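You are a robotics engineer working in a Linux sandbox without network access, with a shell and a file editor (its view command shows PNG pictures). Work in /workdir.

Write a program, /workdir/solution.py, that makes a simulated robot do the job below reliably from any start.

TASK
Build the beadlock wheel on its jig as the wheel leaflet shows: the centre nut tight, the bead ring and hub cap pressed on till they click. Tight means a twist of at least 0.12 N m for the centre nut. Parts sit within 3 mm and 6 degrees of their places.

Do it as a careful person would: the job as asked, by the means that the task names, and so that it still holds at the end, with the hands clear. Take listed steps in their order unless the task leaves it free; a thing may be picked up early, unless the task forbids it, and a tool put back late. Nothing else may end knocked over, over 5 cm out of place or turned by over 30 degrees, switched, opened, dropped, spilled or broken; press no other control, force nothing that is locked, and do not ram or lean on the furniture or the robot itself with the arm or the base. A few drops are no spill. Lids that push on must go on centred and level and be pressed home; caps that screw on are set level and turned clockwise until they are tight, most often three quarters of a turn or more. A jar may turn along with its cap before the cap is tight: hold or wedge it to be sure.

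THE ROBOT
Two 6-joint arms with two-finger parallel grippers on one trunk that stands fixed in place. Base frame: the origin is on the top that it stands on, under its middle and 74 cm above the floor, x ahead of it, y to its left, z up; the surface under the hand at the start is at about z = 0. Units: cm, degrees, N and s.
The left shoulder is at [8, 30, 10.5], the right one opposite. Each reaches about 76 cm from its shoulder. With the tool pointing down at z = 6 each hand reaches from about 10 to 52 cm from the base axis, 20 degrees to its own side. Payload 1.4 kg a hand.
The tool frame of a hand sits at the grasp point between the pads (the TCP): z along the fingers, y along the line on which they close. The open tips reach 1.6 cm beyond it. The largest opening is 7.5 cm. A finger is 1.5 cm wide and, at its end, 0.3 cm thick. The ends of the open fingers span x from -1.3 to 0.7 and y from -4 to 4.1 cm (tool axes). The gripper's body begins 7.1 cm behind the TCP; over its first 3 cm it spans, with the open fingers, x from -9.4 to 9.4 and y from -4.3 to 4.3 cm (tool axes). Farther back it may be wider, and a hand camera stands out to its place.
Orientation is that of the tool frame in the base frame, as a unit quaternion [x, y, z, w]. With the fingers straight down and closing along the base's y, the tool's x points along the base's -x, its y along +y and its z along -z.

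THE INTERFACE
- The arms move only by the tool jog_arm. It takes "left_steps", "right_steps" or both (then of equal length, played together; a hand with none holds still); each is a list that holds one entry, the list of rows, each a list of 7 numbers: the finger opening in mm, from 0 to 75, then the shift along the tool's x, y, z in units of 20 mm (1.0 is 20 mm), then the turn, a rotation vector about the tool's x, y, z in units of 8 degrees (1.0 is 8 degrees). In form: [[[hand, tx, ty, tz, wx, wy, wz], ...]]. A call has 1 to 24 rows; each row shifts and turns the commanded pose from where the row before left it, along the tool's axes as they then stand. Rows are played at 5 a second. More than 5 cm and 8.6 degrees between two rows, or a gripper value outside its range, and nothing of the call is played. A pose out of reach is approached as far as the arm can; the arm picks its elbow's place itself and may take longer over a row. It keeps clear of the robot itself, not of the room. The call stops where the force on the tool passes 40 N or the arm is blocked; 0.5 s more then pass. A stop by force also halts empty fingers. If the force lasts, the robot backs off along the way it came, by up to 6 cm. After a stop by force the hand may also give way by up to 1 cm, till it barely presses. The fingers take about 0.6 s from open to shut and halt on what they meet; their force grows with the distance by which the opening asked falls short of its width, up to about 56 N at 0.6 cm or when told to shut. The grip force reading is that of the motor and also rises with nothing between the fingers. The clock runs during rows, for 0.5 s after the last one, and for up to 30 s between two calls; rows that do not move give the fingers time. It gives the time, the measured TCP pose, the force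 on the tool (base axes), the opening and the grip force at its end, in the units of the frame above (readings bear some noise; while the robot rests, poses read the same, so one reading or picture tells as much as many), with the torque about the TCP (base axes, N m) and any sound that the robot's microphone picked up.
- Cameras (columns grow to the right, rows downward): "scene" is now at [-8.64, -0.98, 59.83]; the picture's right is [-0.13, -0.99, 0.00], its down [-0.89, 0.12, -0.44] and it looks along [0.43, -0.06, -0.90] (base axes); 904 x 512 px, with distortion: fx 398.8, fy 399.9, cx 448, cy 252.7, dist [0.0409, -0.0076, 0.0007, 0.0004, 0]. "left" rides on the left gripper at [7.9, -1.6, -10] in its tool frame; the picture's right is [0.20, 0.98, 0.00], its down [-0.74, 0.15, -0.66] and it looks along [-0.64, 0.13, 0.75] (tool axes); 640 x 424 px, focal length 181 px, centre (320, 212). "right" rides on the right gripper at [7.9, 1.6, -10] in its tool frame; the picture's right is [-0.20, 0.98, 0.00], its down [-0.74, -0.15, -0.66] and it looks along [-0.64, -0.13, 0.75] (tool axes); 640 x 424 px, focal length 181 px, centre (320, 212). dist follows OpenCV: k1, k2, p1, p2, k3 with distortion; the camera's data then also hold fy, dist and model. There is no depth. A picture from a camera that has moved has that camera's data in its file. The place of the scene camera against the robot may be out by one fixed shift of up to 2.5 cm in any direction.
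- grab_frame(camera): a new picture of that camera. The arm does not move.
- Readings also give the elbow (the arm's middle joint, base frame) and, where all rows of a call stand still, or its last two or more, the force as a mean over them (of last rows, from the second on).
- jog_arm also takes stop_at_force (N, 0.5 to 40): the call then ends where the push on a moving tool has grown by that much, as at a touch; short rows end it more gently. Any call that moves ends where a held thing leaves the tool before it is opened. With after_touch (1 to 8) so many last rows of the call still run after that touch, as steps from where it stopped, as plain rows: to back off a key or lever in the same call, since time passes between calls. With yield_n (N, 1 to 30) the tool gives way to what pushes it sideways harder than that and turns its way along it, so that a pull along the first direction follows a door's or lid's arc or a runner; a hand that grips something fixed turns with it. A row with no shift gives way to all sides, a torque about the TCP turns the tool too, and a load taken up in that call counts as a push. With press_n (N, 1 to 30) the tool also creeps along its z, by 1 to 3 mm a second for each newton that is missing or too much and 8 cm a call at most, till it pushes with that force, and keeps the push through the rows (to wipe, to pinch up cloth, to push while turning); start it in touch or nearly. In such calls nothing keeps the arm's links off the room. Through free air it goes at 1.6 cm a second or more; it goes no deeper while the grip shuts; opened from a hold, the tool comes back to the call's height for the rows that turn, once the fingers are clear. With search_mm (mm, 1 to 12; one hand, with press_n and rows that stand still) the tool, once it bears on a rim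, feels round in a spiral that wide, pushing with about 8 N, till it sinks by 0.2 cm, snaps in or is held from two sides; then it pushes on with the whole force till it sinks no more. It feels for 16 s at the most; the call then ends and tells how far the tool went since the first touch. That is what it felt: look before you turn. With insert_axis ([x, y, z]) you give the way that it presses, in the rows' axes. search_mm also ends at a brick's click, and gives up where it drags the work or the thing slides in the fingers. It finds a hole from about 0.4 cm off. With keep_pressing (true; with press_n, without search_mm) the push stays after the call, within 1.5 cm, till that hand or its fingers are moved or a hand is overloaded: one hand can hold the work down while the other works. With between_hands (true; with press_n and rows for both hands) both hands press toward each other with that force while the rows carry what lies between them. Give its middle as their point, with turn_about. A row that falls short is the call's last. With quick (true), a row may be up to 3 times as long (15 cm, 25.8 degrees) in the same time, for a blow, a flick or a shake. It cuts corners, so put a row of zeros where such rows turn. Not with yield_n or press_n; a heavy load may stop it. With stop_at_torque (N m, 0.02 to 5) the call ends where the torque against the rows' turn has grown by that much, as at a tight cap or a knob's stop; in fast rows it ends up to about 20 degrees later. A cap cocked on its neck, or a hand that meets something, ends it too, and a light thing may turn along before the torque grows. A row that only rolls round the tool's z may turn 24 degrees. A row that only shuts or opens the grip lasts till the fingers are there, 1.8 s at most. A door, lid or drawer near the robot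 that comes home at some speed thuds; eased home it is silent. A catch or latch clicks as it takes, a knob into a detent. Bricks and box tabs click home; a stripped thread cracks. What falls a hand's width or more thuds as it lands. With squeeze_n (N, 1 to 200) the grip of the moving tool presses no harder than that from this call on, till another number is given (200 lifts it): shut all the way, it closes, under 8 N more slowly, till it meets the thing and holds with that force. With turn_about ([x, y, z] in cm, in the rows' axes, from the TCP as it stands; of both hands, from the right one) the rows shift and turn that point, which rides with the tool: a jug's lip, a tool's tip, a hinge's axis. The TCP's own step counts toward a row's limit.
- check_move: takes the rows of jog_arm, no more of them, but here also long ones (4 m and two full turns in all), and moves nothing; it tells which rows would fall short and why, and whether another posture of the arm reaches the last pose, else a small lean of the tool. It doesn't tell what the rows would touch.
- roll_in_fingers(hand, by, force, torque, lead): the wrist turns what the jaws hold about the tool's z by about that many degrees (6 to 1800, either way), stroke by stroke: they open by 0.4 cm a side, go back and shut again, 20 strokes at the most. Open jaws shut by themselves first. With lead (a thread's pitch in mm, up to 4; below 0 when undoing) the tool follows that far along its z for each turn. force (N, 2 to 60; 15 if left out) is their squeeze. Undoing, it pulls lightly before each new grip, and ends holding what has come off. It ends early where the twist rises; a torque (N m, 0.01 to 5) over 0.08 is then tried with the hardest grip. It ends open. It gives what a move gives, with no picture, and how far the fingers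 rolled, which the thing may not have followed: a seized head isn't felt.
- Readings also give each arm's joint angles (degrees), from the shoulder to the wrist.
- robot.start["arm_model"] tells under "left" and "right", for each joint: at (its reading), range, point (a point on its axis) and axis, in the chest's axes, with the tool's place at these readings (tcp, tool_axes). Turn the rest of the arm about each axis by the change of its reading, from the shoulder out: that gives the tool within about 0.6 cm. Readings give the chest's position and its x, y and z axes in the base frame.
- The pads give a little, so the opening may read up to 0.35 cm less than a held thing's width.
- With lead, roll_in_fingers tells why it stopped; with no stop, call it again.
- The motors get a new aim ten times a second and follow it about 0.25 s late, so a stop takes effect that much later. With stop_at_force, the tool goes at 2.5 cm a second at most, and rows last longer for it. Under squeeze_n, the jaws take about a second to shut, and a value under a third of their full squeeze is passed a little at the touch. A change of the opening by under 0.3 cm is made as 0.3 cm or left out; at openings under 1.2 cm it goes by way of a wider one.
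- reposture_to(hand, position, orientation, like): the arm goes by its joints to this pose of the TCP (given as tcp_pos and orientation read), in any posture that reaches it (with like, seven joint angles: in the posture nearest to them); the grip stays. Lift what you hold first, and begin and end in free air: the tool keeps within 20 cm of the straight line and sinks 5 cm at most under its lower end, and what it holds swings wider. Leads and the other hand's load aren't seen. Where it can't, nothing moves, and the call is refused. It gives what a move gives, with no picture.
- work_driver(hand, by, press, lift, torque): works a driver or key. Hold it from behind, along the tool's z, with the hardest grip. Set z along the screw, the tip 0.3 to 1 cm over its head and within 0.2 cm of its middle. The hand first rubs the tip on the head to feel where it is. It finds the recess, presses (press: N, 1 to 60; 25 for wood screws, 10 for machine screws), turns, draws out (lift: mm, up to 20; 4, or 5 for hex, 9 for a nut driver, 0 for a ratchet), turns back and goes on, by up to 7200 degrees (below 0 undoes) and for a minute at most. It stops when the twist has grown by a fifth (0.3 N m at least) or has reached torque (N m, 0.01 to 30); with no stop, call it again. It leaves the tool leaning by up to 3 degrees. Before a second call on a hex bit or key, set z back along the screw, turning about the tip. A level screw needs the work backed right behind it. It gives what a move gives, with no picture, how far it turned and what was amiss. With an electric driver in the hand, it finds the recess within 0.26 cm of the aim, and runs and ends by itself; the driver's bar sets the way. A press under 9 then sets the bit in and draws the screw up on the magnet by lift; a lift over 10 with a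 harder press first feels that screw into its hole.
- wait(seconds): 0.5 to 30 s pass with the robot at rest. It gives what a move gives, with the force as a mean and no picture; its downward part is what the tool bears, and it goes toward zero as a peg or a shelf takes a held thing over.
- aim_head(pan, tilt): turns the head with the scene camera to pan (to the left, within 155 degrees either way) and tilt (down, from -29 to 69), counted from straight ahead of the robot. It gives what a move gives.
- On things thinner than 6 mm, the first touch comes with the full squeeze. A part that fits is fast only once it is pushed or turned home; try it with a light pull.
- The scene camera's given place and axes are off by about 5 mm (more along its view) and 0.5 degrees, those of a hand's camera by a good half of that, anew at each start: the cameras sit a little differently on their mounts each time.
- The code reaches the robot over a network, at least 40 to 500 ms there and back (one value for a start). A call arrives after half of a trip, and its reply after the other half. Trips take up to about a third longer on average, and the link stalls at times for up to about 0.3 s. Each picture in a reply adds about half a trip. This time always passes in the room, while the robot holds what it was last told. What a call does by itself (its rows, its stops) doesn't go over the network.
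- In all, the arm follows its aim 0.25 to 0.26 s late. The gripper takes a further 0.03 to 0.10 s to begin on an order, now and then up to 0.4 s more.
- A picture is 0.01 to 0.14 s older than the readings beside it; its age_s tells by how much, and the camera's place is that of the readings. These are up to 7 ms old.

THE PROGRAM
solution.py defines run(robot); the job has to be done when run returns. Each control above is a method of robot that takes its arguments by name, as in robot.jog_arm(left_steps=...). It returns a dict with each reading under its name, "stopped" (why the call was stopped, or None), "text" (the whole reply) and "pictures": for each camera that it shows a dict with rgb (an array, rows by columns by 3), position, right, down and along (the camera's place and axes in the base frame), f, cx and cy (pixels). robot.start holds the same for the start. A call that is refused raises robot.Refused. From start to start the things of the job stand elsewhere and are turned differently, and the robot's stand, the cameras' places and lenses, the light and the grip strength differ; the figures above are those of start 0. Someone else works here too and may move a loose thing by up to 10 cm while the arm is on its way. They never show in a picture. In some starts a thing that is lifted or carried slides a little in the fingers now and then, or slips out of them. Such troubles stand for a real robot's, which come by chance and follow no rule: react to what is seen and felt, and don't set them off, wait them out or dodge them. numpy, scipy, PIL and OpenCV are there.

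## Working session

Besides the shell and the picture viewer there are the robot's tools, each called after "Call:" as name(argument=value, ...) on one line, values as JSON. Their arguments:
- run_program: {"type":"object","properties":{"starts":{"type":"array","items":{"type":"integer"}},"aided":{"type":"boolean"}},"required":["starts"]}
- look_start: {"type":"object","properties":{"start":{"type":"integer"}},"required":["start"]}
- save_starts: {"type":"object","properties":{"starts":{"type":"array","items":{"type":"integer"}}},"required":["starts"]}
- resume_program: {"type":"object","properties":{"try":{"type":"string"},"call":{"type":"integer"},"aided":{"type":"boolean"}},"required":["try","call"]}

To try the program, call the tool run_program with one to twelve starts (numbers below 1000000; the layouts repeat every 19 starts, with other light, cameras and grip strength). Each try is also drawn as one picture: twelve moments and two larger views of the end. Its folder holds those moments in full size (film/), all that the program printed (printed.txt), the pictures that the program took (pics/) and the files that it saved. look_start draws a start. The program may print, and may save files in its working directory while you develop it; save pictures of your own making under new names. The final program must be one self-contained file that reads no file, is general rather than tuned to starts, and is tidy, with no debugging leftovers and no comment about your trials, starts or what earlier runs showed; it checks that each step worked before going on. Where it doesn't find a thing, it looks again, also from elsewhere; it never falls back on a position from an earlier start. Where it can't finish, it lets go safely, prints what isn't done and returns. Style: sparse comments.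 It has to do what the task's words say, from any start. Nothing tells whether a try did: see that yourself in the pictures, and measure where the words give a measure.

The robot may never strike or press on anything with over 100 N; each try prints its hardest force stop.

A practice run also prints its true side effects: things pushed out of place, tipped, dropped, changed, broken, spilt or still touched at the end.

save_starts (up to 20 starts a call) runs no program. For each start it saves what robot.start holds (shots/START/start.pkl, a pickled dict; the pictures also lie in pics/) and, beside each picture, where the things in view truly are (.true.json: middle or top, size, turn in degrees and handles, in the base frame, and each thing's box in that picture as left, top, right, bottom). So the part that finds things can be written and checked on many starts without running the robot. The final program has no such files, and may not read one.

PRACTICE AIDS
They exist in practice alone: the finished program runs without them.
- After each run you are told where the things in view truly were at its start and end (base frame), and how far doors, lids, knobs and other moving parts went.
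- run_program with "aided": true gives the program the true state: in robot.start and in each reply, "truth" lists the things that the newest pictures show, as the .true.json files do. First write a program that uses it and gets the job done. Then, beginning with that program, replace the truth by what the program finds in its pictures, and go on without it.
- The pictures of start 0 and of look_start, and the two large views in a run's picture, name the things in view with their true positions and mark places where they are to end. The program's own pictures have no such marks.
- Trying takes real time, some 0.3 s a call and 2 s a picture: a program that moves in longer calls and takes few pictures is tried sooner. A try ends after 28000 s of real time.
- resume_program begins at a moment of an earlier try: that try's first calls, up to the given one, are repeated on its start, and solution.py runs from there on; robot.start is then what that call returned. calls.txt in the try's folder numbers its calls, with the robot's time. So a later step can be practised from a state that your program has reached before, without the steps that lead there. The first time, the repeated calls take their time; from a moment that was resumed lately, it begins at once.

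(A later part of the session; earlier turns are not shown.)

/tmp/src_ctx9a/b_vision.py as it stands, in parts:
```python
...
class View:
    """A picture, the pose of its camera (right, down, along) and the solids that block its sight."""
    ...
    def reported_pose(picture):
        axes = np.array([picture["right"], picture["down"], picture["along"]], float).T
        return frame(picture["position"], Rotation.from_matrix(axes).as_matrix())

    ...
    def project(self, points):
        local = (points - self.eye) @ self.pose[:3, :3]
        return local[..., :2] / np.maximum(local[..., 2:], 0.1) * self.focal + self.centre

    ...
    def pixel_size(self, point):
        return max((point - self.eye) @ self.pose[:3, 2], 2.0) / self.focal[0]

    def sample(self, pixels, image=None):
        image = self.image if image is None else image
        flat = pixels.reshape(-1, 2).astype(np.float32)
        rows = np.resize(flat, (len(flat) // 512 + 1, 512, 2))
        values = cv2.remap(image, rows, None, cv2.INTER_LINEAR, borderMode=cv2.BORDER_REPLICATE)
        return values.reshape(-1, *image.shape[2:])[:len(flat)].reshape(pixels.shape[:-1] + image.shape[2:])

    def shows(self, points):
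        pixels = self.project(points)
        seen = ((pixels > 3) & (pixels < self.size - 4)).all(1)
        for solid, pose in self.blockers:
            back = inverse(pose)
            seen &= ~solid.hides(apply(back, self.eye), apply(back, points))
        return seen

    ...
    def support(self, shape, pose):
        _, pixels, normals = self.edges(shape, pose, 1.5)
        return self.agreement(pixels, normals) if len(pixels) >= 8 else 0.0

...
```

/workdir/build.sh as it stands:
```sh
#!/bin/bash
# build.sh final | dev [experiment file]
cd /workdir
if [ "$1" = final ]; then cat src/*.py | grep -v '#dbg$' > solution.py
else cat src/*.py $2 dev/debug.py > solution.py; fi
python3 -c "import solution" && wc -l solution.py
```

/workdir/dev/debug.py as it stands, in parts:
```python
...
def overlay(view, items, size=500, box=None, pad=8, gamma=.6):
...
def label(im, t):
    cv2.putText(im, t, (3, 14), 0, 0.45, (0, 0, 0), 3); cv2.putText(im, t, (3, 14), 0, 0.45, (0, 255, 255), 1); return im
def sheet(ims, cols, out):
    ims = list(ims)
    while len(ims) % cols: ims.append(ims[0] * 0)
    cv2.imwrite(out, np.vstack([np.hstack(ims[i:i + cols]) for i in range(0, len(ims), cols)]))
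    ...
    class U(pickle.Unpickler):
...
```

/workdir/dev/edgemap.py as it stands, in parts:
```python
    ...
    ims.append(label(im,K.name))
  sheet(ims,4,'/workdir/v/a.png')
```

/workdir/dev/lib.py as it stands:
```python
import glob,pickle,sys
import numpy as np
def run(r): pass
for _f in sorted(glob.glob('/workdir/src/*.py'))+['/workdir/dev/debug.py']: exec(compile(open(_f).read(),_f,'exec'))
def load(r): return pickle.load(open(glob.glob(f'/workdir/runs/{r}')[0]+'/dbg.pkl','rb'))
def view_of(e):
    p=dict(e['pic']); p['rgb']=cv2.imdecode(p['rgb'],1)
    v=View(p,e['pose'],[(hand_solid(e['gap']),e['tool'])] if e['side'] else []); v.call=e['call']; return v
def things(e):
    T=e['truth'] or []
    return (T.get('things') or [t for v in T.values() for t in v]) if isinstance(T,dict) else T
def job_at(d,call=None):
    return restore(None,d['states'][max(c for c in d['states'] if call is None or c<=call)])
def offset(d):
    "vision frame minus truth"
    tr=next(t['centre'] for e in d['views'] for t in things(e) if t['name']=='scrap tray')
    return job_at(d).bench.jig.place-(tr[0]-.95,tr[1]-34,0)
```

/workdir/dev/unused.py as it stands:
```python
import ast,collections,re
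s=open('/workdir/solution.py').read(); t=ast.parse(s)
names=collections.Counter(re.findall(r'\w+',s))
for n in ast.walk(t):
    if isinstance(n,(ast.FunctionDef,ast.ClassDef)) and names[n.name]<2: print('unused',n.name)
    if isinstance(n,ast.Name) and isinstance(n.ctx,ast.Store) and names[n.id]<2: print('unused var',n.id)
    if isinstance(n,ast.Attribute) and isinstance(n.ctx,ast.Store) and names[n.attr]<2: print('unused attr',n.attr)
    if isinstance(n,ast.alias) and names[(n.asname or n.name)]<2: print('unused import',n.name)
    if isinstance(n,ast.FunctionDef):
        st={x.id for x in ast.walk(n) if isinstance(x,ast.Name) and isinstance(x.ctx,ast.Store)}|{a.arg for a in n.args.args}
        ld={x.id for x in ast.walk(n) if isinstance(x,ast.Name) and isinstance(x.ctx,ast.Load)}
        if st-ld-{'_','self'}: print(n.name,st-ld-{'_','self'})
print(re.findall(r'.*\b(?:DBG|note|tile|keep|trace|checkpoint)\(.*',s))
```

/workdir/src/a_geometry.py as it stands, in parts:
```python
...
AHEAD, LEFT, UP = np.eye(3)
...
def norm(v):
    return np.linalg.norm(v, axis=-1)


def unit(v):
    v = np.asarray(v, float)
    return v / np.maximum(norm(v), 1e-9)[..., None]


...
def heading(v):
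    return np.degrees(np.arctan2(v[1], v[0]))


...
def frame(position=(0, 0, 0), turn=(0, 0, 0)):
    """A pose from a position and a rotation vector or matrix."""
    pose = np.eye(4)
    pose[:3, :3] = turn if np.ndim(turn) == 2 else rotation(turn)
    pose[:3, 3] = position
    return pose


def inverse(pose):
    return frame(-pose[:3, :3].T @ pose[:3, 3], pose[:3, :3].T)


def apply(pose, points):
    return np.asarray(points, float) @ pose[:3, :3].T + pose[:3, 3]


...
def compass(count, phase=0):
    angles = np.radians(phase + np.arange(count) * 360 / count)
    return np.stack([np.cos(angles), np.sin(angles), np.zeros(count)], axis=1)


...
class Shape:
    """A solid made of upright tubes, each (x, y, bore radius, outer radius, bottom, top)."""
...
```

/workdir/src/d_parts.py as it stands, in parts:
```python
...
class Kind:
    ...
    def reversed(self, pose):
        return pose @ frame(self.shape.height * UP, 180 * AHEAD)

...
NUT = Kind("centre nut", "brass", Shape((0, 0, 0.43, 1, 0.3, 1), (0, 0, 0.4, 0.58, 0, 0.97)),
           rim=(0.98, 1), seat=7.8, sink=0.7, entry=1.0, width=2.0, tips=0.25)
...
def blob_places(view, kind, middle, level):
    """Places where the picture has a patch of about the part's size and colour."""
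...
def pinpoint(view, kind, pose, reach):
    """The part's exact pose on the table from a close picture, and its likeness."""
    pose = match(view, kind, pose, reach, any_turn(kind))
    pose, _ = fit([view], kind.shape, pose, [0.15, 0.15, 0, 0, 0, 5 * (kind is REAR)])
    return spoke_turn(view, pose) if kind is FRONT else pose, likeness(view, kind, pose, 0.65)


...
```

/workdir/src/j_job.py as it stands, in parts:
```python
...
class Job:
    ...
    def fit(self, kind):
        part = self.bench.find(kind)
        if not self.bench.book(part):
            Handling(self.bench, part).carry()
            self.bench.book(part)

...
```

Call:
resume_program(try="048_start75", call=357, aided=true)

```text
start 75: the program ran to its end; ended at 1223 s after 209 calls; force stops 0; side effects: none; picture: runs/051_start75/film.png
truly, at the start (base frame, cm): rear rim half middle [44.2, -5.6, 3.3], turned 178.0 degrees; brass weight middle [26.3, -5.4, 1.1], turned -78.0 degrees; brass weight middle [24.5, -21.8, 1.1], turned -61.0 degrees; brass weight middle [33.1, -11.0, 1.1], turned 66.0 degrees; brass weight middle [31.9, -14.7, 1.1], turned -130.0 degrees; inner ring middle [29.0, 22.7, 1.3], turned -88.0 degrees; crawler tyre middle [40.6, 9.2, 2.0], turned 135.0 degrees; front rim half middle [20.6, 14.1, 1.0], turned 36.0 degrees; bead ring middle [15.0, -9.4, 0.5], turned 2.0 degrees; centre nut middle [9.0, -1.8, 0.5], turned -74.0 degrees; hub cap middle [36.5, -19.9, 0.6], turned -103.0 degrees; thumb nut middle [42.2, 36.9, 0.6], turned -90.0 degrees; scrap tray middle [30.2, 37.9, 1.1], turned -90.0 degrees; thumb nut middle [42.2, 41.9, 0.6], turned -90.0 degrees; gearbox cover middle [41.7, 52.4, 1.7], turned -90.0 degrees; gearbox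 leaflet middle [63.1, 53.4, 13.3], turned -90.0 degrees
truly, at the end (base frame, cm): rear rim half middle [29.2, 3.9, 5.5], turned -180.0 degrees; brass weight middle [30.3, 5.0, 4.0], turned 84.0 degrees; inner ring middle [29.2, 3.9, 3.8], turned -105.0 degrees; crawler tyre middle [29.3, 3.9, 4.5], turned 101.0 degrees; front rim half middle [29.2, 3.9, 6.1], turned -25.0 degrees; bead ring middle [29.2, 3.9, 7.0], turned 52.0 degrees; centre nut middle [29.2, 3.9, 7.6], turned 49.0 degrees; hub cap middle [29.2, 3.9, 8.8], turned -75.0 degrees; scrap tray middle [30.2, 37.9, 1.1], turned -90.0 degrees; thumb nut middle [42.2, 36.9, 0.6], turned -90.0 degrees; gearbox cover middle [41.7, 52.4, 1.7], turned -90.0 degrees
Trouble: the centre nut is not between the fingers.
The wheel is built.
calls 566 pics 19 cpu 38
```

```bash
cd /workdir && rm -rf /tmp/src_ctx10a && cp -r src /tmp/src_ctx10a && ./build.sh final && awk 'length>120' solution.py; python3 dev/unused.py; grep -nE 'dbg|DBG|note\(|tile\(|open\(' solution.py; cp solution.py /tmp/solution_052.py
```

```text
2019 solution.py
['                    tangents.append(np.tile(UP, (len(heights), 1)))', '                tangents.append(np.tile(unit(b - a), (len(points[-1]), 1)))', '        weights = np.triu(np.tile([0, 1.4, 1.0, 0.45, 0.4, 0.8], (6, 1))) * 0.0981', '    wave = np.tile(np.exp(6j * np.radians(heading(spokes.T))), 7)']
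166:                    tangents.append(np.tile(UP, (len(heights), 1)))
200:                tangents.append(np.tile(unit(b - a), (len(points[-1]), 1)))
453:        weights = np.triu(np.tile([0, 1.4, 1.0, 0.45, 0.4, 0.8], (6, 1))) * 0.0981
902:    wave = np.tile(np.exp(6j * np.radians(heading(spokes.T))), 7)
```

Call:
run_program(starts=[110,111,112,113,114,115,116,117])

```text
start 110: the program ran to its end; ended at 888 s after 436 calls; force stops 0; side effects: none; picture: runs/052_start110/film.png
truly, at the start (base frame, cm): rear rim half middle [20.2, -3.9, 3.3], turned -29.0 degrees; brass weight middle [18.7, 2.9, 1.1], turned 109.0 degrees; brass weight middle [39.6, -18.5, 1.1], turned 157.0 degrees; brass weight middle [21.5, 7.5, 1.1], turned -178.0 degrees; brass weight middle [29.6, -18.4, 1.1], turned -3.0 degrees; inner ring middle [38.8, -5.4, 1.3], turned 171.0 degrees; crawler tyre middle [39.9, 22.1, 2.0], turned 91.0 degrees; front rim half middle [42.4, 10.6, 1.0], turned 85.0 degrees; bead ring middle [47.2, -9.4, 0.5], turned -3.0 degrees; centre nut middle [32.8, -4.8, 0.5], turned 152.0 degrees; hub cap middle [40.0, 0.1, 0.6], turned 90.0 degrees; thumb nut middle [42.2, 36.9, 0.6], turned -90.0 degrees; scrap tray middle [30.2, 37.9, 1.1], turned -90.0 degrees; thumb nut middle [42.2, 41.9, 0.6], turned -90.0 degrees; gearbox cover middle [41.7, 52.4, 1.7], turned -90.0 degrees; gearbox leaflet middle [63.1, 53.4, 13.3], turned -90.0 degrees
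truly, at the end (base frame, cm): rear rim half middle [29.2, 3.9, 5.5], turned 0.0 degrees; brass weight middle [30.3, 4.9, 4.0], turned -178.0 degrees; inner ring middle [29.2, 3.9, 3.8], turned 140.0 degrees; crawler tyre middle [29.3, 3.9, 4.5], turned 73.0 degrees; front rim half middle [29.2, 3.9, 6.1], turned 25.0 degrees; bead ring middle [29.2, 3.9, 6.9], turned 26.0 degrees; centre nut middle [29.2, 3.9, 7.6], turned 112.0 degrees; hub cap middle [29.2, 3.9, 8.8], turned 103.0 degrees; scrap tray middle [30.2, 37.9, 1.1], turned -90.0 degrees; thumb nut middle [42.2, 36.9, 0.6], turned -90.0 degrees; gearbox cover middle [41.7, 52.4, 1.7], turned -90.0 degrees
The wheel is built.

start 111: the program ran to its end; ended at 871 s after 473 calls; force stops 0; side effects: none; picture: runs/052_start111/film.png
truly, at the start (base frame, cm): rear rim half middle [27.4, 16.2, 3.3], turned -40.0 degrees; brass weight middle [35.4, -4.1, 1.1], turned -40.0 degrees; brass weight middle [30.9, -3.2, 1.1], turned 119.0 degrees; brass weight middle [44.8, -5.2, 1.1], turned -3.0 degrees; brass weight middle [16.3, 7.9, 1.1], turned -1.0 degrees; inner ring middle [14.5, 22.8, 1.3], turned -150.0 degrees; crawler tyre middle [40.4, 17.6, 2.0], turned -179.0 degrees; front rim half middle [10.1, 1.4, 1.0], turned -138.0 degrees; bead ring middle [24.0, -7.6, 0.5], turned 69.0 degrees; centre nut middle [28.5, -14.5, 0.5], turned -74.0 degrees; hub cap middle [11.1, 14.8, 0.6], turned 89.0 degrees; thumb nut middle [37.2, 36.9, 0.6], turned -90.0 degrees; thumb nut middle [37.2, 41.9, 0.6], turned -90.0 degrees; scrap tray middle [25.2, 37.9, 1.1], turned -90.0 degrees; gearbox cover middle [36.7, 52.4, 1.7], turned -90.0 degrees; gearbox leaflet middle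 [58.1, 53.4, 13.3], turned -90.0 degrees
truly, at the end (base frame, cm): rear rim half middle [24.2, 3.9, 5.5], turned -90.0 degrees; brass weight middle [25.2, 5.0, 4.0], turned -36.0 degrees; brass weight middle [23.1, 2.9, 4.0], turned 115.0 degrees; brass weight middle [25.2, 2.8, 4.0], turned 34.0 degrees; inner ring middle [24.1, 3.9, 3.8], turned -77.0 degrees; crawler tyre middle [24.1, 4.0, 4.5], turned 148.0 degrees; front rim half middle [24.1, 3.9, 6.1], turned -32.0 degrees; bead ring middle [24.1, 3.9, 6.9], turned 67.0 degrees; centre nut middle [24.2, 3.9, 7.6], turned -69.0 degrees; hub cap middle [24.2, 3.9, 8.8], turned 44.0 degrees; scrap tray middle [25.2, 37.9, 1.1], turned -90.0 degrees; thumb nut middle [37.2, 36.9, 0.6], turned -90.0 degrees; thumb nut middle [37.2, 41.9, 0.6], turned -90.0 degrees; gearbox cover middle [36.7, 52.4, 1.7], turned -90.0 degrees; gearbox leaflet middle [58.1, 53.4, 13.3], turned -90.0 degrees
The wheel is built.

start 112: the program ran to its end; ended at 893 s after 404 calls; force stops 0; side effects: none; picture: runs/052_start112/film.png
truly, at the start (base frame, cm): rear rim half middle [46.7, -3.4, 3.3], turned -170.0 degrees; brass weight middle [29.8, -16.8, 1.1], turned -34.0 degrees; brass weight middle [22.9, -19.9, 1.1], turned -78.0 degrees; brass weight middle [25.9, 12.8, 1.1], turned 136.0 degrees; brass weight middle [19.1, 5.6, 1.1], turned 121.0 degrees; inner ring middle [30.7, 19.3, 1.3], turned 139.0 degrees; crawler tyre middle [43.6, 17.2, 2.0], turned -101.0 degrees; front rim half middle [27.5, -8.8, 1.0], turned -121.0 degrees; bead ring middle [11.3, 8.3, 0.5], turned -96.0 degrees; centre nut middle [41.7, 6.8, 0.5], turned 156.0 degrees; hub cap middle [16.5, -1.7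, 0.6], turned -137.0 degrees; thumb nut middle [42.2, 36.9, 0.6], turned -90.0 degrees; thumb nut middle [42.2, 41.9, 0.6], turned -90.0 degrees; scrap tray middle [30.2, 37.9, 1.1], turned -90.0 degrees; gearbox cover middle [41.7, 52.4, 1.7], turned -90.0 degrees; gearbox leaflet middle [63.1, 53.4, 13.3], turned -90.0 degrees
truly, at the end (base frame, cm): rear rim half middle [29.2, 3.9, 5.5], turned -90.0 degrees; brass weight middle [30.3, 5.0, 4.0], turned -6.0 degrees; inner ring middle [29.2, 4.0, 3.8], turned 165.0 degrees; crawler tyre middle [29.3, 3.9, 4.5], turned -116.0 degrees; front rim half middle [29.2, 3.9, 6.1], turned -151.0 degrees; bead ring middle [29.2, 3.9, 7.0], turned -81.0 degrees; centre nut middle [29.2, 3.9, 7.6], turned 152.0 degrees; hub cap middle [29.2, 3.9, 8.9], turned -105.0 degrees; scrap tray middle [30.2, 37.9, 1.1], turned -90.0 degrees; thumb nut middle [42.2, 36.9, 0.6], turned -90.0 degrees; thumb nut middle [42.2, 41.9, 0.6], turned -90.0 degrees; gearbox cover middle [41.7, 52.4, 1.7], turned -90.0 degrees
The wheel is built.

start 113: the program ran to its end; ended at 1144 s after 479 calls; force stops 0; side effects: none; picture: runs/052_start113/film.png
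truly, at the start (base frame, cm): rear rim half middle [44.2, -5.6, 3.3], turned 178.0 degrees; brass weight middle [26.3, -5.4, 1.1], turned -78.0 degrees; brass weight middle [24.5, -21.8, 1.1], turned -61.0 degrees; brass weight middle [33.1, -11.0, 1.1], turned 66.0 degrees; brass weight middle [31.9, -14.7, 1.1], turned -130.0 degrees; inner ring middle [29.0, 22.7, 1.3], turned -88.0 degrees; crawler tyre middle [40.6, 9.2, 2.0], turned 135.0 degrees; front rim half middle [20.6, 14.1, 1.0], turned 36.0 degrees; bead ring middle [15.0, -9.4, 0.5], turned 2.0 degrees; centre nut middle [9.0, -1.8, 0.5], turned -74.0 degrees; hub cap middle [36.5, -19.9, 0.6], turned -103.0 degrees; thumb nut middle [42.2, 36.9, 0.6], turned -90.0 degrees; scrap tray middle [30.2, 37.9, 1.1], turned -90.0 degrees; thumb nut middle [42.2, 41.9, 0.6], turned -90.0 degrees; gearbox cover middle [41.7, 52.4, 1.7], turned -90.0 degrees; gearbox leaflet middle [63.1, 53.4, 13.3], turned -90.0 degrees
truly, at the end (base frame, cm): rear rim half middle [29.2, 3.9, 5.5], turned -180.0 degrees; brass weight middle [28.2, 2.8, 4.0], turned -96.0 degrees; brass weight middle [30.2, 5.0, 4.0], turned 84.0 degrees; inner ring middle [29.2, 3.9, 3.8], turned 174.0 degrees; crawler tyre middle [29.1, 3.9, 4.5], turned 104.0 degrees; front rim half middle [29.1, 3.9, 6.1], turned -29.0 degrees; bead ring middle [29.1, 3.9, 6.9], turned 45.0 degrees; centre nut middle [29.2, 3.9, 7.6], turned 22.0 degrees; hub cap middle [29.2, 3.9, 8.8], turned -80.0 degrees; scrap tray middle [30.2, 37.9, 1.1], turned -90.0 degrees; thumb nut middle [42.2, 36.9, 0.6], turned -90.0 degrees; gearbox cover middle [41.7, 52.4, 1.7], turned -90.0 degrees
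Trouble: stopped in row 8 (left hand): the held thing left the tool; the commanded pose is now the measured one.
The wheel is built.

start 114: the program ran to its end; ended at 1572 s after 721 calls; force stops 0; side effects: none; picture: runs/052_start114/film.png
truly, at the start (base frame, cm): rear rim half middle [32.8, 15.9, 3.3], turned -74.0 degrees; brass weight middle [32.5, -8.9, 1.1], turned 11.0 degrees; brass weight middle [34.1, -4.5, 1.1], turned -111.0 degrees; brass weight middle [18.6, 0.1, 1.1], turned -89.0 degrees; brass weight middle [34.2, -25.6, 1.1], turned -179.0 degrees; inner ring middle [9.7, 6.4, 1.3], turned -72.0 degrees; crawler tyre middle [45.9, 16.9, 2.0], turned -179.0 degrees; front rim half middle [39.4, 2.5, 1.0], turned -169.0 degrees; bead ring middle [48.2, 4.0, 0.5], turned 155.0 degrees; centre nut middle [12.5, -11.5, 0.5], turned -163.0 degrees; hub cap middle [41.9, -5.8, 0.6], turned -73.0 degrees; thumb nut middle [42.2, 36.9, 0.6], turned -90.0 degrees; thumb nut middle [42.2, 41.9, 0.6], turned -90.0 degrees; scrap tray middle [30.2, 37.9, 1.1], turned -90.0 degrees; gearbox cover middle [41.7, 52.4, 1.7], turned -90.0 degrees; gearbox leaflet middle [63.1, 53.4, 13.3], turned -90.0 degrees
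truly, at the end (base frame, cm): rear rim half middle [29.2, 3.9, 5.5], turned -90.0 degrees; brass weight middle [30.3, 5.0, 4.0], turned -83.0 degrees; inner ring middle [29.2, 3.9, 3.8], turned -58.0 degrees; crawler tyre middle [29.2, 3.9, 4.5], turned 151.0 degrees; front rim half middle [29.3, 3.9, 6.1], turned 150.0 degrees; bead ring middle [29.3, 3.9, 6.9], turned 49.0 degrees; centre nut middle [29.2, 3.9, 7.6], turned 121.0 degrees; hub cap middle [29.2, 3.9, 8.8], turned -44.0 degrees; scrap tray middle [30.2, 37.9, 1.1], turned -90.0 degrees; thumb nut middle [42.2, 36.9, 0.6], turned -90.0 degrees; thumb nut middle [42.2, 41.9, 0.6], turned -90.0 degrees; gearbox cover middle [41.7, 52.4, 1.7], turned -90.0 degrees
Trouble: the brass weight slid in the fingers.
Trouble: stopped in row 6 (right hand): the held thing left the tool; the commanded pose is now the measured one.
Trouble: the centre nut is not between the fingers.
Trouble: the centre nut is not between the fingers.
The wheel is built.

start 115: the program ran to its end; ended at 764 s after 393 calls; force stops 0; side effects: none; picture: runs/052_start115/film.png
truly, at the start (base frame, cm): rear rim half middle [44.6, -46.6, 3.3], turned -96.0 degrees; brass weight middle [37.4, -42.9, 1.1], turned -75.0 degrees; brass weight middle [28.6, -27.7, 1.1], turned -169.0 degrees; brass weight middle [33.1, -45.4, 1.1], turned 6.0 degrees; brass weight middle [32.9, -24.8, 1.1], turned 17.0 degrees; inner ring middle [11.8, -10.4, 1.3], turned 78.0 degrees; crawler tyre middle [38.9, -15.1, 2.0], turned -93.0 degrees; front rim half middle [14.5, -53.4, 1.0], turned 60.0 degrees; bead ring middle [26.2, -48.7, 0.5], turned -144.0 degrees; centre nut middle [42.7, -36.6, 0.5], turned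 167.0 degrees; hub cap middle [38.8, -39.4, 0.6], turned 13.0 degrees; output gear middle [37.2, 30.4, 0.9], turned -90.0 degrees; gearbox cover middle [41.7, 12.4, 1.7], turned -90.0 degrees; gearbox leaflet middle [63.1, 13.4, 13.3], turned -90.0 degrees; thumb nut middle [42.2, 1.9, 0.6], turned -90.0 degrees; thumb nut middle [42.2, -3.1, 0.6], turned -90.0 degrees
truly, at the end (base frame, cm): crawler tyre middle [29.2, -36.1, 4.5], turned -108.0 degrees; front rim half middle [29.1, -36.0, 6.1], turned 91.0 degrees; bead ring middle [29.1, -36.0, 7.0], turned -114.0 degrees; centre nut middle [29.2, -36.1, 7.6], turned 158.0 degrees; hub cap middle [29.2, -36.1, 8.8], turned -18.0 degrees; output gear middle [37.2, 30.4, 0.9], turned -90.0 degrees; gearbox cover middle [41.7, 12.4, 1.7], turned -90.0 degrees; scrap tray middle [30.2, -2.1, 1.1], turned -90.0 degrees; thumb nut middle [42.2, -3.1, 0.6], turned -90.0 degrees; thumb nut middle [42.2, 1.9, 0.6], turned -90.0 degrees; wheel leaflet middle [60.3, -41.2, 13.3], turned -90.0 degrees; gearbox leaflet middle [63.1, 13.4, 13.3], turned -90.0 degrees
The wheel is built.

start 116: the program ran to its end; ended at 1011 s after 458 calls; force stops 0; side effects: none; picture: runs/052_start116/film.png
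truly, at the start (base frame, cm): rear rim half middle [24.3, -11.2, 3.3], turned 50.0 degrees; brass weight middle [22.3, -1.3, 1.1], turned 158.0 degrees; brass weight middle [32.3, -4.3, 1.1], turned 96.0 degrees; brass weight middle [35.6, 12.2, 1.1], turned 177.0 degrees; brass weight middle [41.1, 13.5, 1.1], turned 42.0 degrees; inner ring middle [23.9, 14.0, 1.3], turned -82.0 degrees; crawler tyre middle [35.9, 22.9, 2.0], turned 82.0 degrees; front rim half middle [41.6, 1.3, 1.0], turned -82.0 degrees; bead ring middle [16.7, 5.1, 0.5], turned 43.0 degrees; centre nut middle [40.3, 9.2, 0.5], turned -20.0 degrees; hub cap middle [25.9, -19.9, 0.6], turned -166.0 degrees; thumb nut middle [42.2, 36.9, 0.6], turned -90.0 degrees; thumb nut middle [42.2, 41.9, 0.6], turned -90.0 degrees; scrap tray middle [30.2, 37.9, 1.1], turned -90.0 degrees; gearbox cover middle [41.7, 52.4, 1.7], turned -90.0 degrees; gearbox leaflet middle [63.1, 53.4, 13.3], turned -90.0 degrees
truly, at the end (base frame, cm): rear rim half middle [29.2, 3.9, 5.5], turned 90.0 degrees; brass weight middle [30.2, 5.0, 4.0], turned 130.0 degrees; inner ring middle [29.2, 3.9, 3.8], turned -110.0 degrees; crawler tyre middle [29.2, 3.9, 4.5], turned 85.0 degrees; front rim half middle [29.2, 3.9, 6.1], turned -151.0 degrees; bead ring middle [29.2, 3.9, 7.0], turned -119.0 degrees; centre nut middle [29.2, 3.9, 7.6], turned -32.0 degrees; hub cap middle [29.2, 3.9, 8.8], turned -87.0 degrees; scrap tray middle [30.2, 37.9, 1.1], turned -90.0 degrees; thumb nut middle [42.2, 36.9, 0.6], turned -90.0 degrees; thumb nut middle [42.2, 41.9, 0.6], turned -90.0 degrees; gearbox cover middle [41.7, 52.4, 1.7], turned -90.0 degrees
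The wheel is built.

start 117: the program ran to its end; ended at 846 s after 423 calls; force stops 0; side effects: none; picture: runs/052_start117/film.png
truly, at the start (base frame, cm): rear rim half middle [39.7, -0.7, 3.3], turned -73.0 degrees; brass weight middle [15.9, 11.2, 1.1], turned -148.0 degrees; brass weight middle [34.7, -11.1, 1.1], turned 156.0 degrees; brass weight middle [31.6, -16.7, 1.1], turned 167.0 degrees; brass weight middle [47.2, 1.1, 1.1], turned 132.0 degrees; inner ring middle [26.2, 20.9, 1.3], turned -162.0 degrees; crawler tyre middle [43.7, 23.3, 2.0], turned -180.0 degrees; front rim half middle [11.4, -2.9, 1.0], turned -140.0 degrees; bead ring middle [38.3, 9.1, 0.5], turned 73.0 degrees; centre nut middle [46.1, 9.0, 0.5], turned -32.0 degrees; hub cap middle [31.0, -13.4, 0.6], turned 68.0 degrees; thumb nut middle [42.2, 36.9, 0.6], turned -90.0 degrees; thumb nut middle [42.2, 41.9, 0.6], turned -90.0 degrees; scrap tray middle [30.2, 37.9, 1.1], turned -90.0 degrees; gearbox cover middle [41.7, 52.4, 1.7], turned -90.0 degrees; gearbox leaflet middle [63.1, 53.4, 13.3], turned -90.0 degrees
truly, at the end (base frame, cm): rear rim half middle [29.2, 3.9, 5.5], turned -90.0 degrees; brass weight middle [30.2, 5.0, 4.0], turned 166.0 degrees; inner ring middle [29.2, 3.9, 3.8], turned 139.0 degrees; crawler tyre middle [29.2, 3.8, 4.5], turned -180.0 degrees; front rim half middle [29.2, 3.9, 6.1], turned -89.0 degrees; bead ring middle [29.2, 3.9, 6.9], turned 29.0 degrees; centre nut middle [29.2, 3.9, 7.6], turned -113.0 degrees; hub cap middle [29.2, 3.9, 8.8], turned 85.0 degrees; scrap tray middle [30.2, 37.9, 1.1], turned -90.0 degrees; thumb nut middle [42.2, 36.9, 0.6], turned -90.0 degrees; thumb nut middle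 [42.2, 41.9, 0.6], turned -90.0 degrees; gearbox cover middle [41.7, 52.4, 1.7], turned -90.0 degrees
The wheel is built.
```

View /workdir/runs/052_start114/film.png

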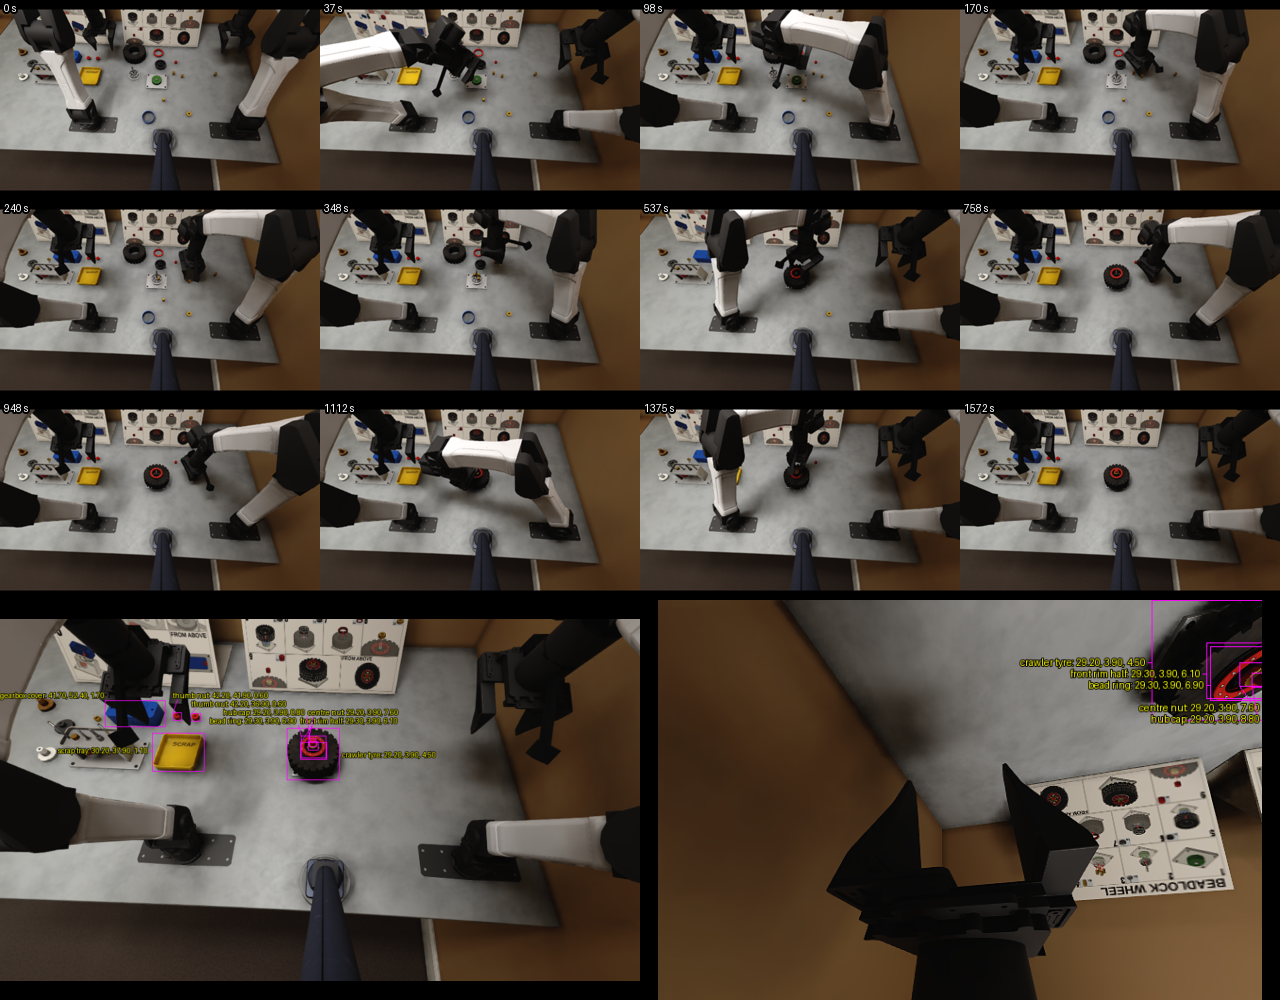

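```bash
cd /workdir; ls runs/052_start114 runs/052_start114/film; ls runs/052_start114/pics | grep png | tr '\n' ' '; grep -n grab_frame runs/052_start114/calls.txt | awk '{printf "%s ",$1}' | sed -E 's/[0-9]+://g'
```

```text
runs/052_start114:
calls.txt
film
film.png
pics
printed.txt
solution.py

runs/052_start114/film:
00_0s.png
01_37s.png
02_98s.png
03_170s.png
04_240s.png
05_348s.png
06_537s.png
07_758s.png
08_948s.png
09_1112s.png
10_1375s.png
11_1572s.png
000_left.png 000_right.png 000_scene.png 004_scene.png 007_left.png 009_left.png 012_left.png 014_left.png 017_left.png 019_left.png 022_left.png 024_left.png 027_left.png 029_left.png 035_right.png 038_right.png 040_right.png 043_right.png 045_right.png 048_right.png 050_right.png 053_right.png 055_right.png 058_right.png 064_left.png 069_left.png 073_left.png 083_left.png 088_right.png 093_right.png 096_right.png 098_right.png 108_right.png 111_right.png 116_right.png 119_right.png 135_right.png 142_right.png 145_right.png 147_right.png 159_right.png 165_left.png 170_left.png 172_left.png 174_left.png 186_left.png 190_right.png 196_right.png 200_right.png 202_right.png 210_right.png 221_left.png 230_left.png 235_left.png 248_left.png 250_left.png 260_left.png 263_left.png 274_left.png 276_left.png 281_left.png 284_left.png 295_left.png 298_left.png 304_left.png 308_left.png 316_left.png 318_left.png 335_right.png 341_right.png 358_right.png 360_right.png 362_right.png 365_right.png 376_right.png 386_right.png 400_right.png 406_right.png 416_right.png 424_right.png 431_right.png 434_right.png 442_right.png 446_left.png 474_left.png 476_left.png 478_left.png 480_left.png 485_right.png 495_right.png 506_right.png 511_right.png 514_right.png 524_right.png 528_left.png 550_left.png 552_left.png 555_left.png 557_left.png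 562_right.png 572_right.png 583_right.png 585_right.png 590_right.png 600_right.png 607_right.png 610_right.png 619_right.png 623_left.png 737_right.png 743_right.png 746_right.png 759_right.png 763_left.png 3 5 7 9 11 13 15 17 19 21 23 27 29 31 33 35 37 39 41 43 45 49 54 57 65 69 74 76 78 87 89 94 96 110 117 119 121 132 137 142 144 146 157 160 166 169 171 179 189 198 202 214 216 225 228 238 240 245 248 258 261 266 270 278 280 295 301 317 319 321 324 334 344 357 363 372 380 386 389 397 401 427 429 431 433 437 447 457 462 465 475 479 500 502 504 506 511 520 531 533 538 547 554 557 566 570 680 686 689 701 705 
```

```bash
cd /workdir/dev; cat > pics.py <<'E'
"pics.py RUN lo hi: crops round the fingers of a final-build run"
import sys,glob,cv2,os,numpy as np
ims=[]
for f in sorted(glob.glob(f'/workdir/runs/{sys.argv[1]}/pics/*.png')):
    n=os.path.basename(f)
    if int(sys.argv[2])<=int(n[:3])<=int(sys.argv[3]) and 'scene' not in n:
        im=cv2.resize(cv2.imread(f)[92:292,220:420],(250,250),interpolation=cv2.INTER_CUBIC); im=(255*(im/255)**.7).astype('u1')
        cv2.putText(im,n[:5],(3,14),0,.45,(0,255,255),1); ims.append(im)
while len(ims)%6: ims.append(ims[0]*0)
cv2.imwrite('/workdir/v/a.png',np.vstack([np.hstack(ims[i:i+6]) for i in range(0,len(ims),6)]))
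E
python3 pics.py 052_start114 335 611
```

```text
(no output)
```

View /workdir/v/a.png

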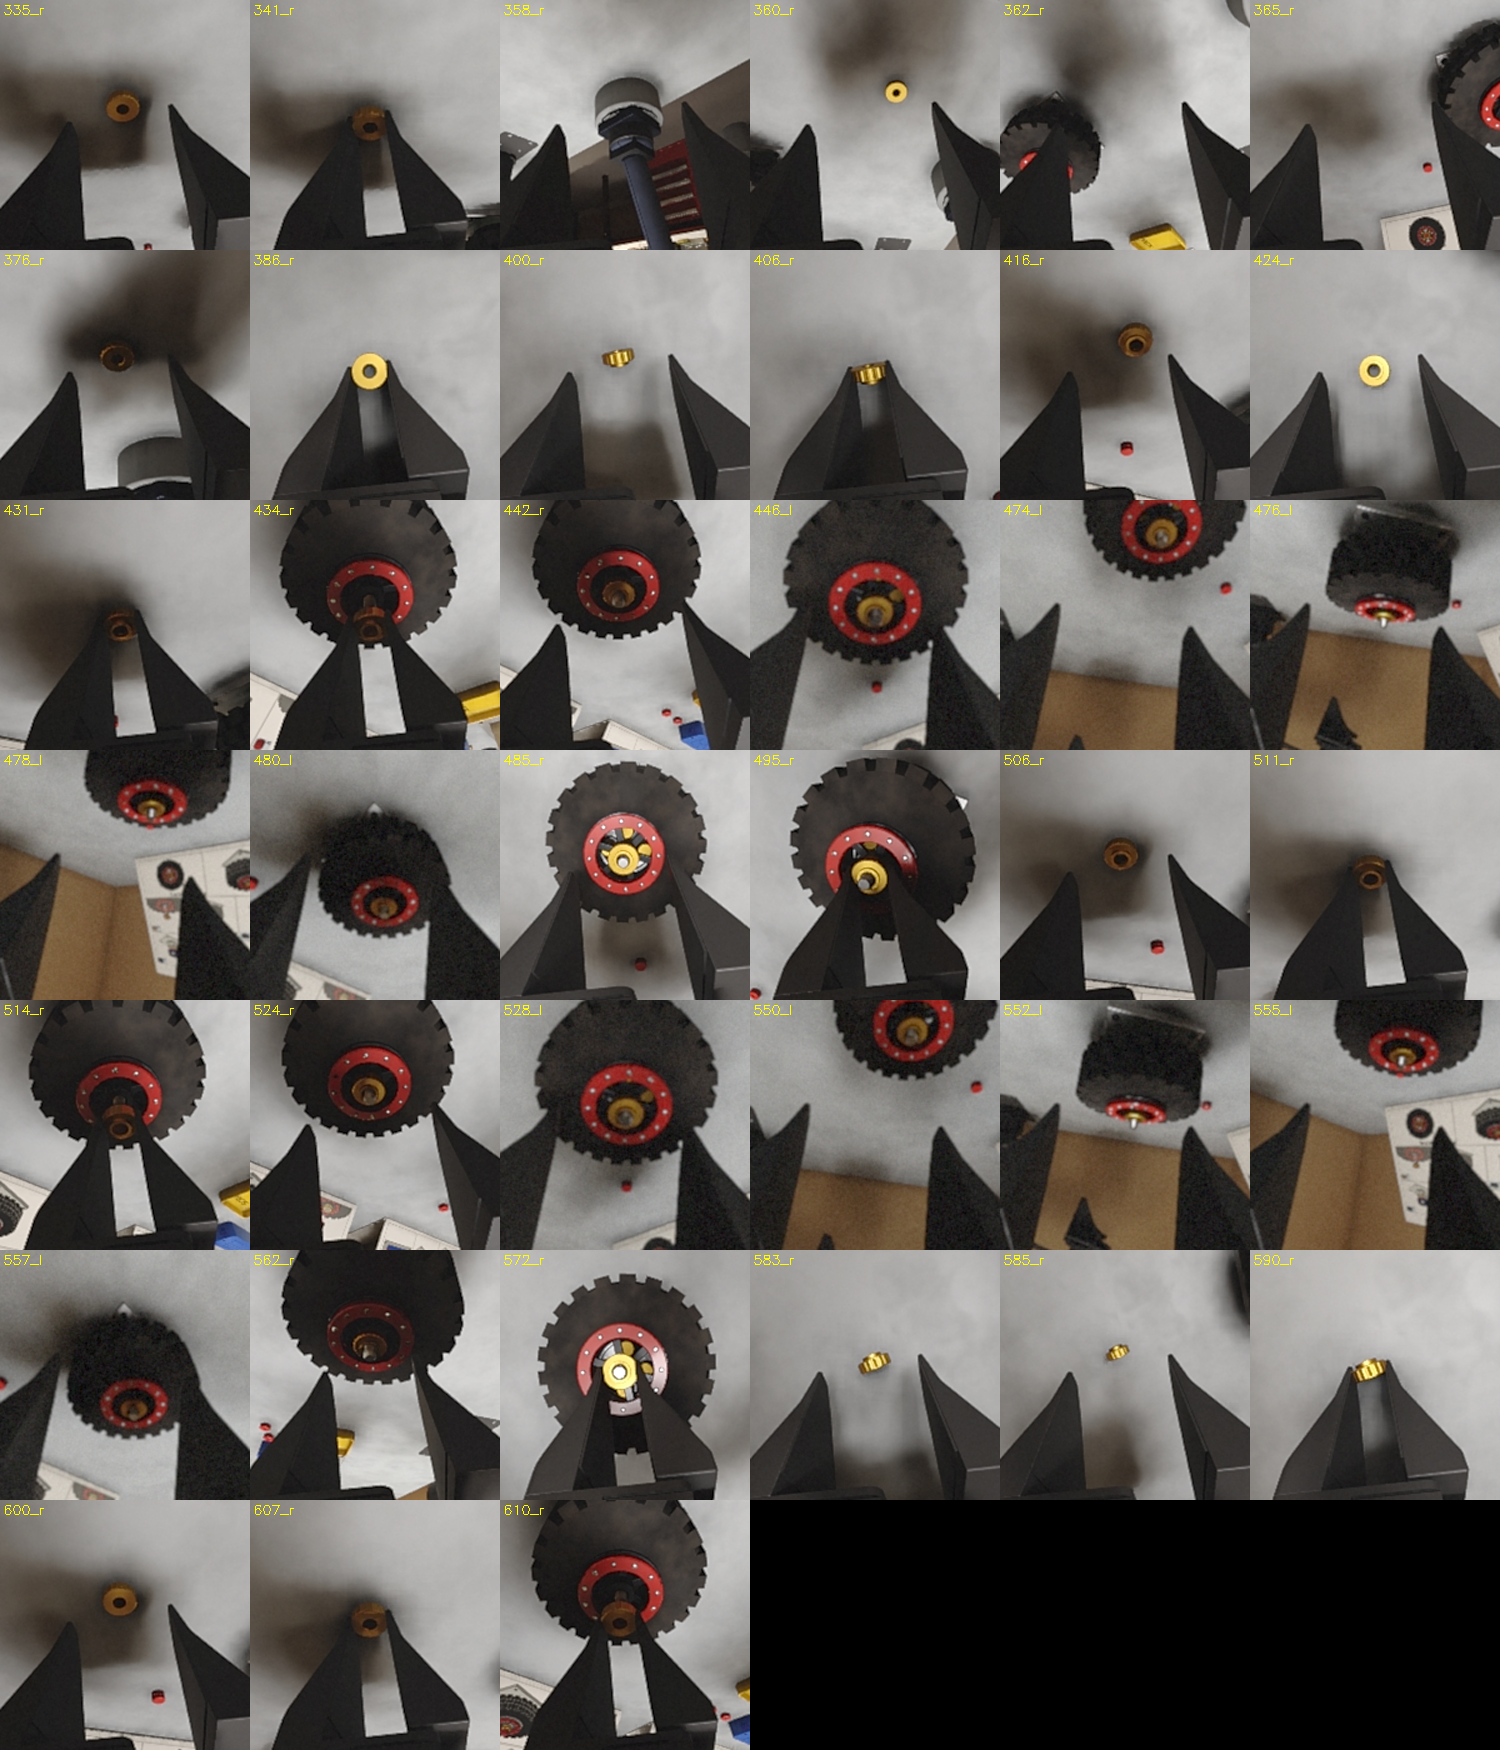

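```bash
cd /workdir/dev; cat ../runs/052_start114/pics/376_right.json | head -c 700; echo; cat > t2.py <<'E'
from lib import *
import os,json
S=[]
for r in sorted(glob.glob('/workdir/runs/03[4-9]*')+glob.glob('/workdir/runs/04*')):
    if not os.path.exists(r+'/dbg.pkl'): continue
    r=os.path.basename(r); d=load(r); n=0
    try: off=offset(d)
    except Exception as x: continue
    for e in d['views']:
        t=[t for t in things(e) if t['name']=='centre nut']
        if not t or not e['side'] or e['gap']<3 or t[0]['centre'][2]>.6: continue
        c=np.array(t[0]['centre'])+off; eye=e['pose'][:3,3]; down=t[0].get('tilt',0)>150
        dist=norm(eye-c); cos=(eye-c)[2]/dist
        if dist>28 or cos<.5 or unit(c-eye)@e['pose'][:3,2]<.7: continue
        if not down and dist>17.5 and (n:=n+1)>2: continue
        S.append((r,e['call'],down,c,e))
for n,down in ((335,0),(360,0),(376,0),(416,1),(424,1),(506,1),(600,0)):
    f=f'/workdir/runs/052_start114/pics/{n}_right'; j=json.load(open(f+'.json')); j=j.get('camera',j) if isinstance(j.get('camera'),dict) else j
    rgb=cv2.imread(f+'.png')[...,::-1].copy(); p=dict(j,rgb=rgb); v=View(p,View.reported_pose(p))
    c=min(blob_places(v,NUT,np.zeros(3),0),key=lambda q:norm(v.project(q)-(320,180)))
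    S.append(('114',n,bool(down),c+.5*UP,dict(pic=dict(j,rgb=cv2.imencode('.png',rgb)[1]),pose=v.pose,side=None,call=n)))
pickle.dump(S,open('/tmp/nuts.pkl','wb')); print(len(S),sum(s[2] for s in S))
E
python3 t2.py
```

```text
{"position": [16.18, -18.98, 12.78], "right": [-0.876, -0.482, 0.0151], "down": [-0.292, 0.555, 0.7789], "along": [-0.3838, 0.6779, -0.6269], "f": 180.8, "cx": 320.0, "cy": 212.0, "age_s": 0.118}
237 12
```

```bash
cd /workdir/dev; cat > t.py <<'E'
from lib import *
S=pickle.load(open('/tmp/nuts.pkl','rb')); R=[]; ims=[]
for r,call,down,c,e in S:
    v=view_of(e); p=frame(c*(1,1,0))
    if not v.shows(apply(p,NUT.shape.skin)).all(): continue
    a,sa=pinpoint(v,NUT,p,.9); b,sb=pinpoint(v,NUT,NUT.reversed(a),.3)
    if max(sa,sb)<.14: continue
    R.append((r,call,down,v,a,b,sa,sb,unit(v.eye-c)[2],norm(v.eye-c)))
    if down or sa-sb<.04:
        print(r[:3],r[9:],call,int(down),f'{sa:.2f} {sb:.2f} cos{R[-1][-2]:.2f} d{R[-1][-1]:.0f}',end=' | ')
        px=v.project(a[:3,3]+.5*UP); ims.append(label(overlay(v,[(Shape((0,0,0,.01,0,.01)),a)],150,box=(*px,1.6/v.pixel_size(c))),f'{int(down)} {sa-sb:.2f}'))
print(len(R)); sheet(ims[:50],10,'/workdir/v/a.png')
E
python3 t.py
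```

```text
034 6 9 0 0.55 0.51 cos0.87 d27 | 036 25 9 0 0.57 0.53 cos0.87 d27 | 043 51 176 1 0.48 0.47 cos0.91 d26 | 043 51 179 1 0.43 0.49 cos0.72 d19 | 043 51 181 1 0.48 0.44 cos0.96 d25 | 043 51 184 1 0.34 0.36 cos0.99 d26 | 043 51 189 1 0.40 0.40 cos0.86 d16 | 044 51 248 1 0.50 0.42 cos0.91 d26 | 044 51 251 1 0.49 0.49 cos0.73 d19 | 044 51 253 1 0.40 0.40 cos0.85 d25 | 044 51 256 1 0.38 0.41 cos0.99 d26 | 044 51 477 0 0.22 0.19 cos0.99 d14 | 048 63 9 0 0.50 0.50 cos0.88 d27 | 048 65 11 0 0.46 0.46 cos0.58 d26 | 114  416 1 0.36 0.36 cos0.80 d15 | 114  424 1 0.65 0.59 cos0.99 d16 | 114  506 1 0.39 0.34 cos0.77 d16 | 217
```

View /workdir/v/a.png

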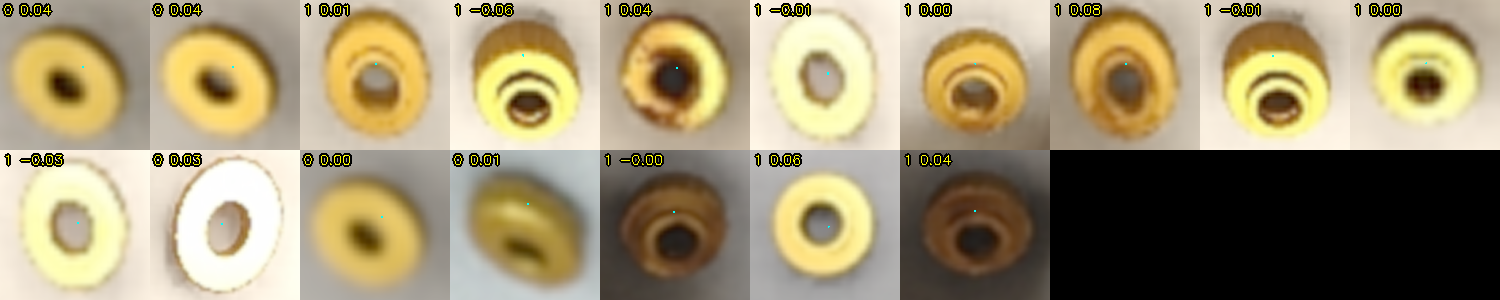

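```bash
cd /workdir/dev; cat > t.py <<'E'
from lib import *
S=pickle.load(open('/tmp/nuts.pkl','rb')); R=[]; ims=[]
BODY=replace(NUT,shape=Shape((0,0,0,1,.3,1)))
for r,call,down,c,e in S:
    v=view_of(e); p=frame(c*(1,1,0))
    if not v.shows(apply(p,NUT.shape.skin)).all(): continue
    a,sa=pinpoint(v,NUT,p,.9)
    if sa<.14: continue
    b,sb=pinpoint(v,BODY,a,.3)
    hs=np.arange(-.2,.61,.04)
    s=np.array([v.support(Shape((0,0,0,.44,1+h,1+h+.001)),b) for h in hs])
    # dark arc
    near=apply(inverse(a),v.eye); sp=compass(36,heading(near))[[-4,-3,-2,-1,0,1,2,3,4]]
    rs=np.arange(.5,1.01,.05)
    h0=fit([v],Shape((0,0,0,.44,1,1.001)),b@frame(hs[s.argmax()]*UP),[.1,.1,0,0,0,0])[0]
    prof=np.array([np.log(v.sample(v.project(apply(h0,sp*q+UP)))[:,0]+10).mean() for q in rs])
    dip=(np.minimum(np.maximum.accumulate(prof),np.maximum.accumulate(prof[::-1])[::-1])-prof).max()
    R.append((down,hs[s.argmax()],s[5]-s[13],dip,unit(v.eye-c)[2],norm(v.eye-c)))
R=np.array(R); print(R[R[:,0]==1]); U=R[R[:,0]==0]
for lo,hi in ((.5,.7),(.7,.88),(.88,.93),(.93,1)):
  for near in (1,0):
    u=U[(U[:,4]>lo)&(U[:,4]<=hi)&((U[:,5]<21)==near)]
    if len(u): print(lo,hi,near,len(u),np.percentile(u[:,1],[0,50,95,100]),np.percentile(u[:,2],[0,5,50]),np.percentile(u[:,3],[50,95,100]))
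E
python3 t.py
```

```text
[[ 1.    0.48 -0.17  0.09  0.91 25.62]
 [ 1.    0.32 -0.46  0.81  0.72 18.7 ]
 [ 1.   -0.12  0.16  0.    0.96 25.49]
 [ 1.    0.    0.06  0.    0.99 25.52]
 [ 1.    0.48 -0.07  0.29  0.86 15.73]
 [ 1.    0.36 -0.19  0.    0.91 25.63]
 [ 1.    0.36 -0.39  0.79  0.73 18.56]
 [ 1.    0.36 -0.45  0.08  0.85 25.47]
 [ 1.    0.6  -0.03  0.    0.99 25.56]
 [ 1.    0.36 -0.37  0.14  0.8  15.27]
 [ 1.    0.28 -0.05  0.    0.99 15.93]
 [ 1.    0.2  -0.25  0.08  0.77 15.65]]
0.5 0.7 1 7 [0.   0.08 0.11 0.12] [0.41 0.41 0.58] [0. 0. 0.]
0.5 0.7 0 62 [-0.04  0.04  0.12  0.28] [-0.56  0.22  0.69] [0.   0.   0.02]
0.7 0.88 1 77 [-0.2   0.12  0.24  0.36] [-0.43 -0.15  0.13] [0.   0.   0.01]
0.7 0.88 0 14 [-0.2   0.12  0.2   0.2 ] [-0.04 -0.02  0.11] [0. 0. 0.]
0.88 0.93 1 11 [0.16 0.2  0.24 0.24] [-0.17 -0.15 -0.06] [0. 0. 0.]
0.88 0.93 0 4 [-0.12  0.2   0.27  0.28] [-0.19 -0.17 -0.05] [0. 0. 0.]
0.93 1 1 24 [-0.2  -0.16  0.2   0.2 ] [-0.15 -0.09  0.31] [0.   0.01 0.01]
0.93 1 0 6 [-0.2  -0.12  0.31  0.36] [-0.09 -0.07  0.19] [0.   0.   0.01]
```

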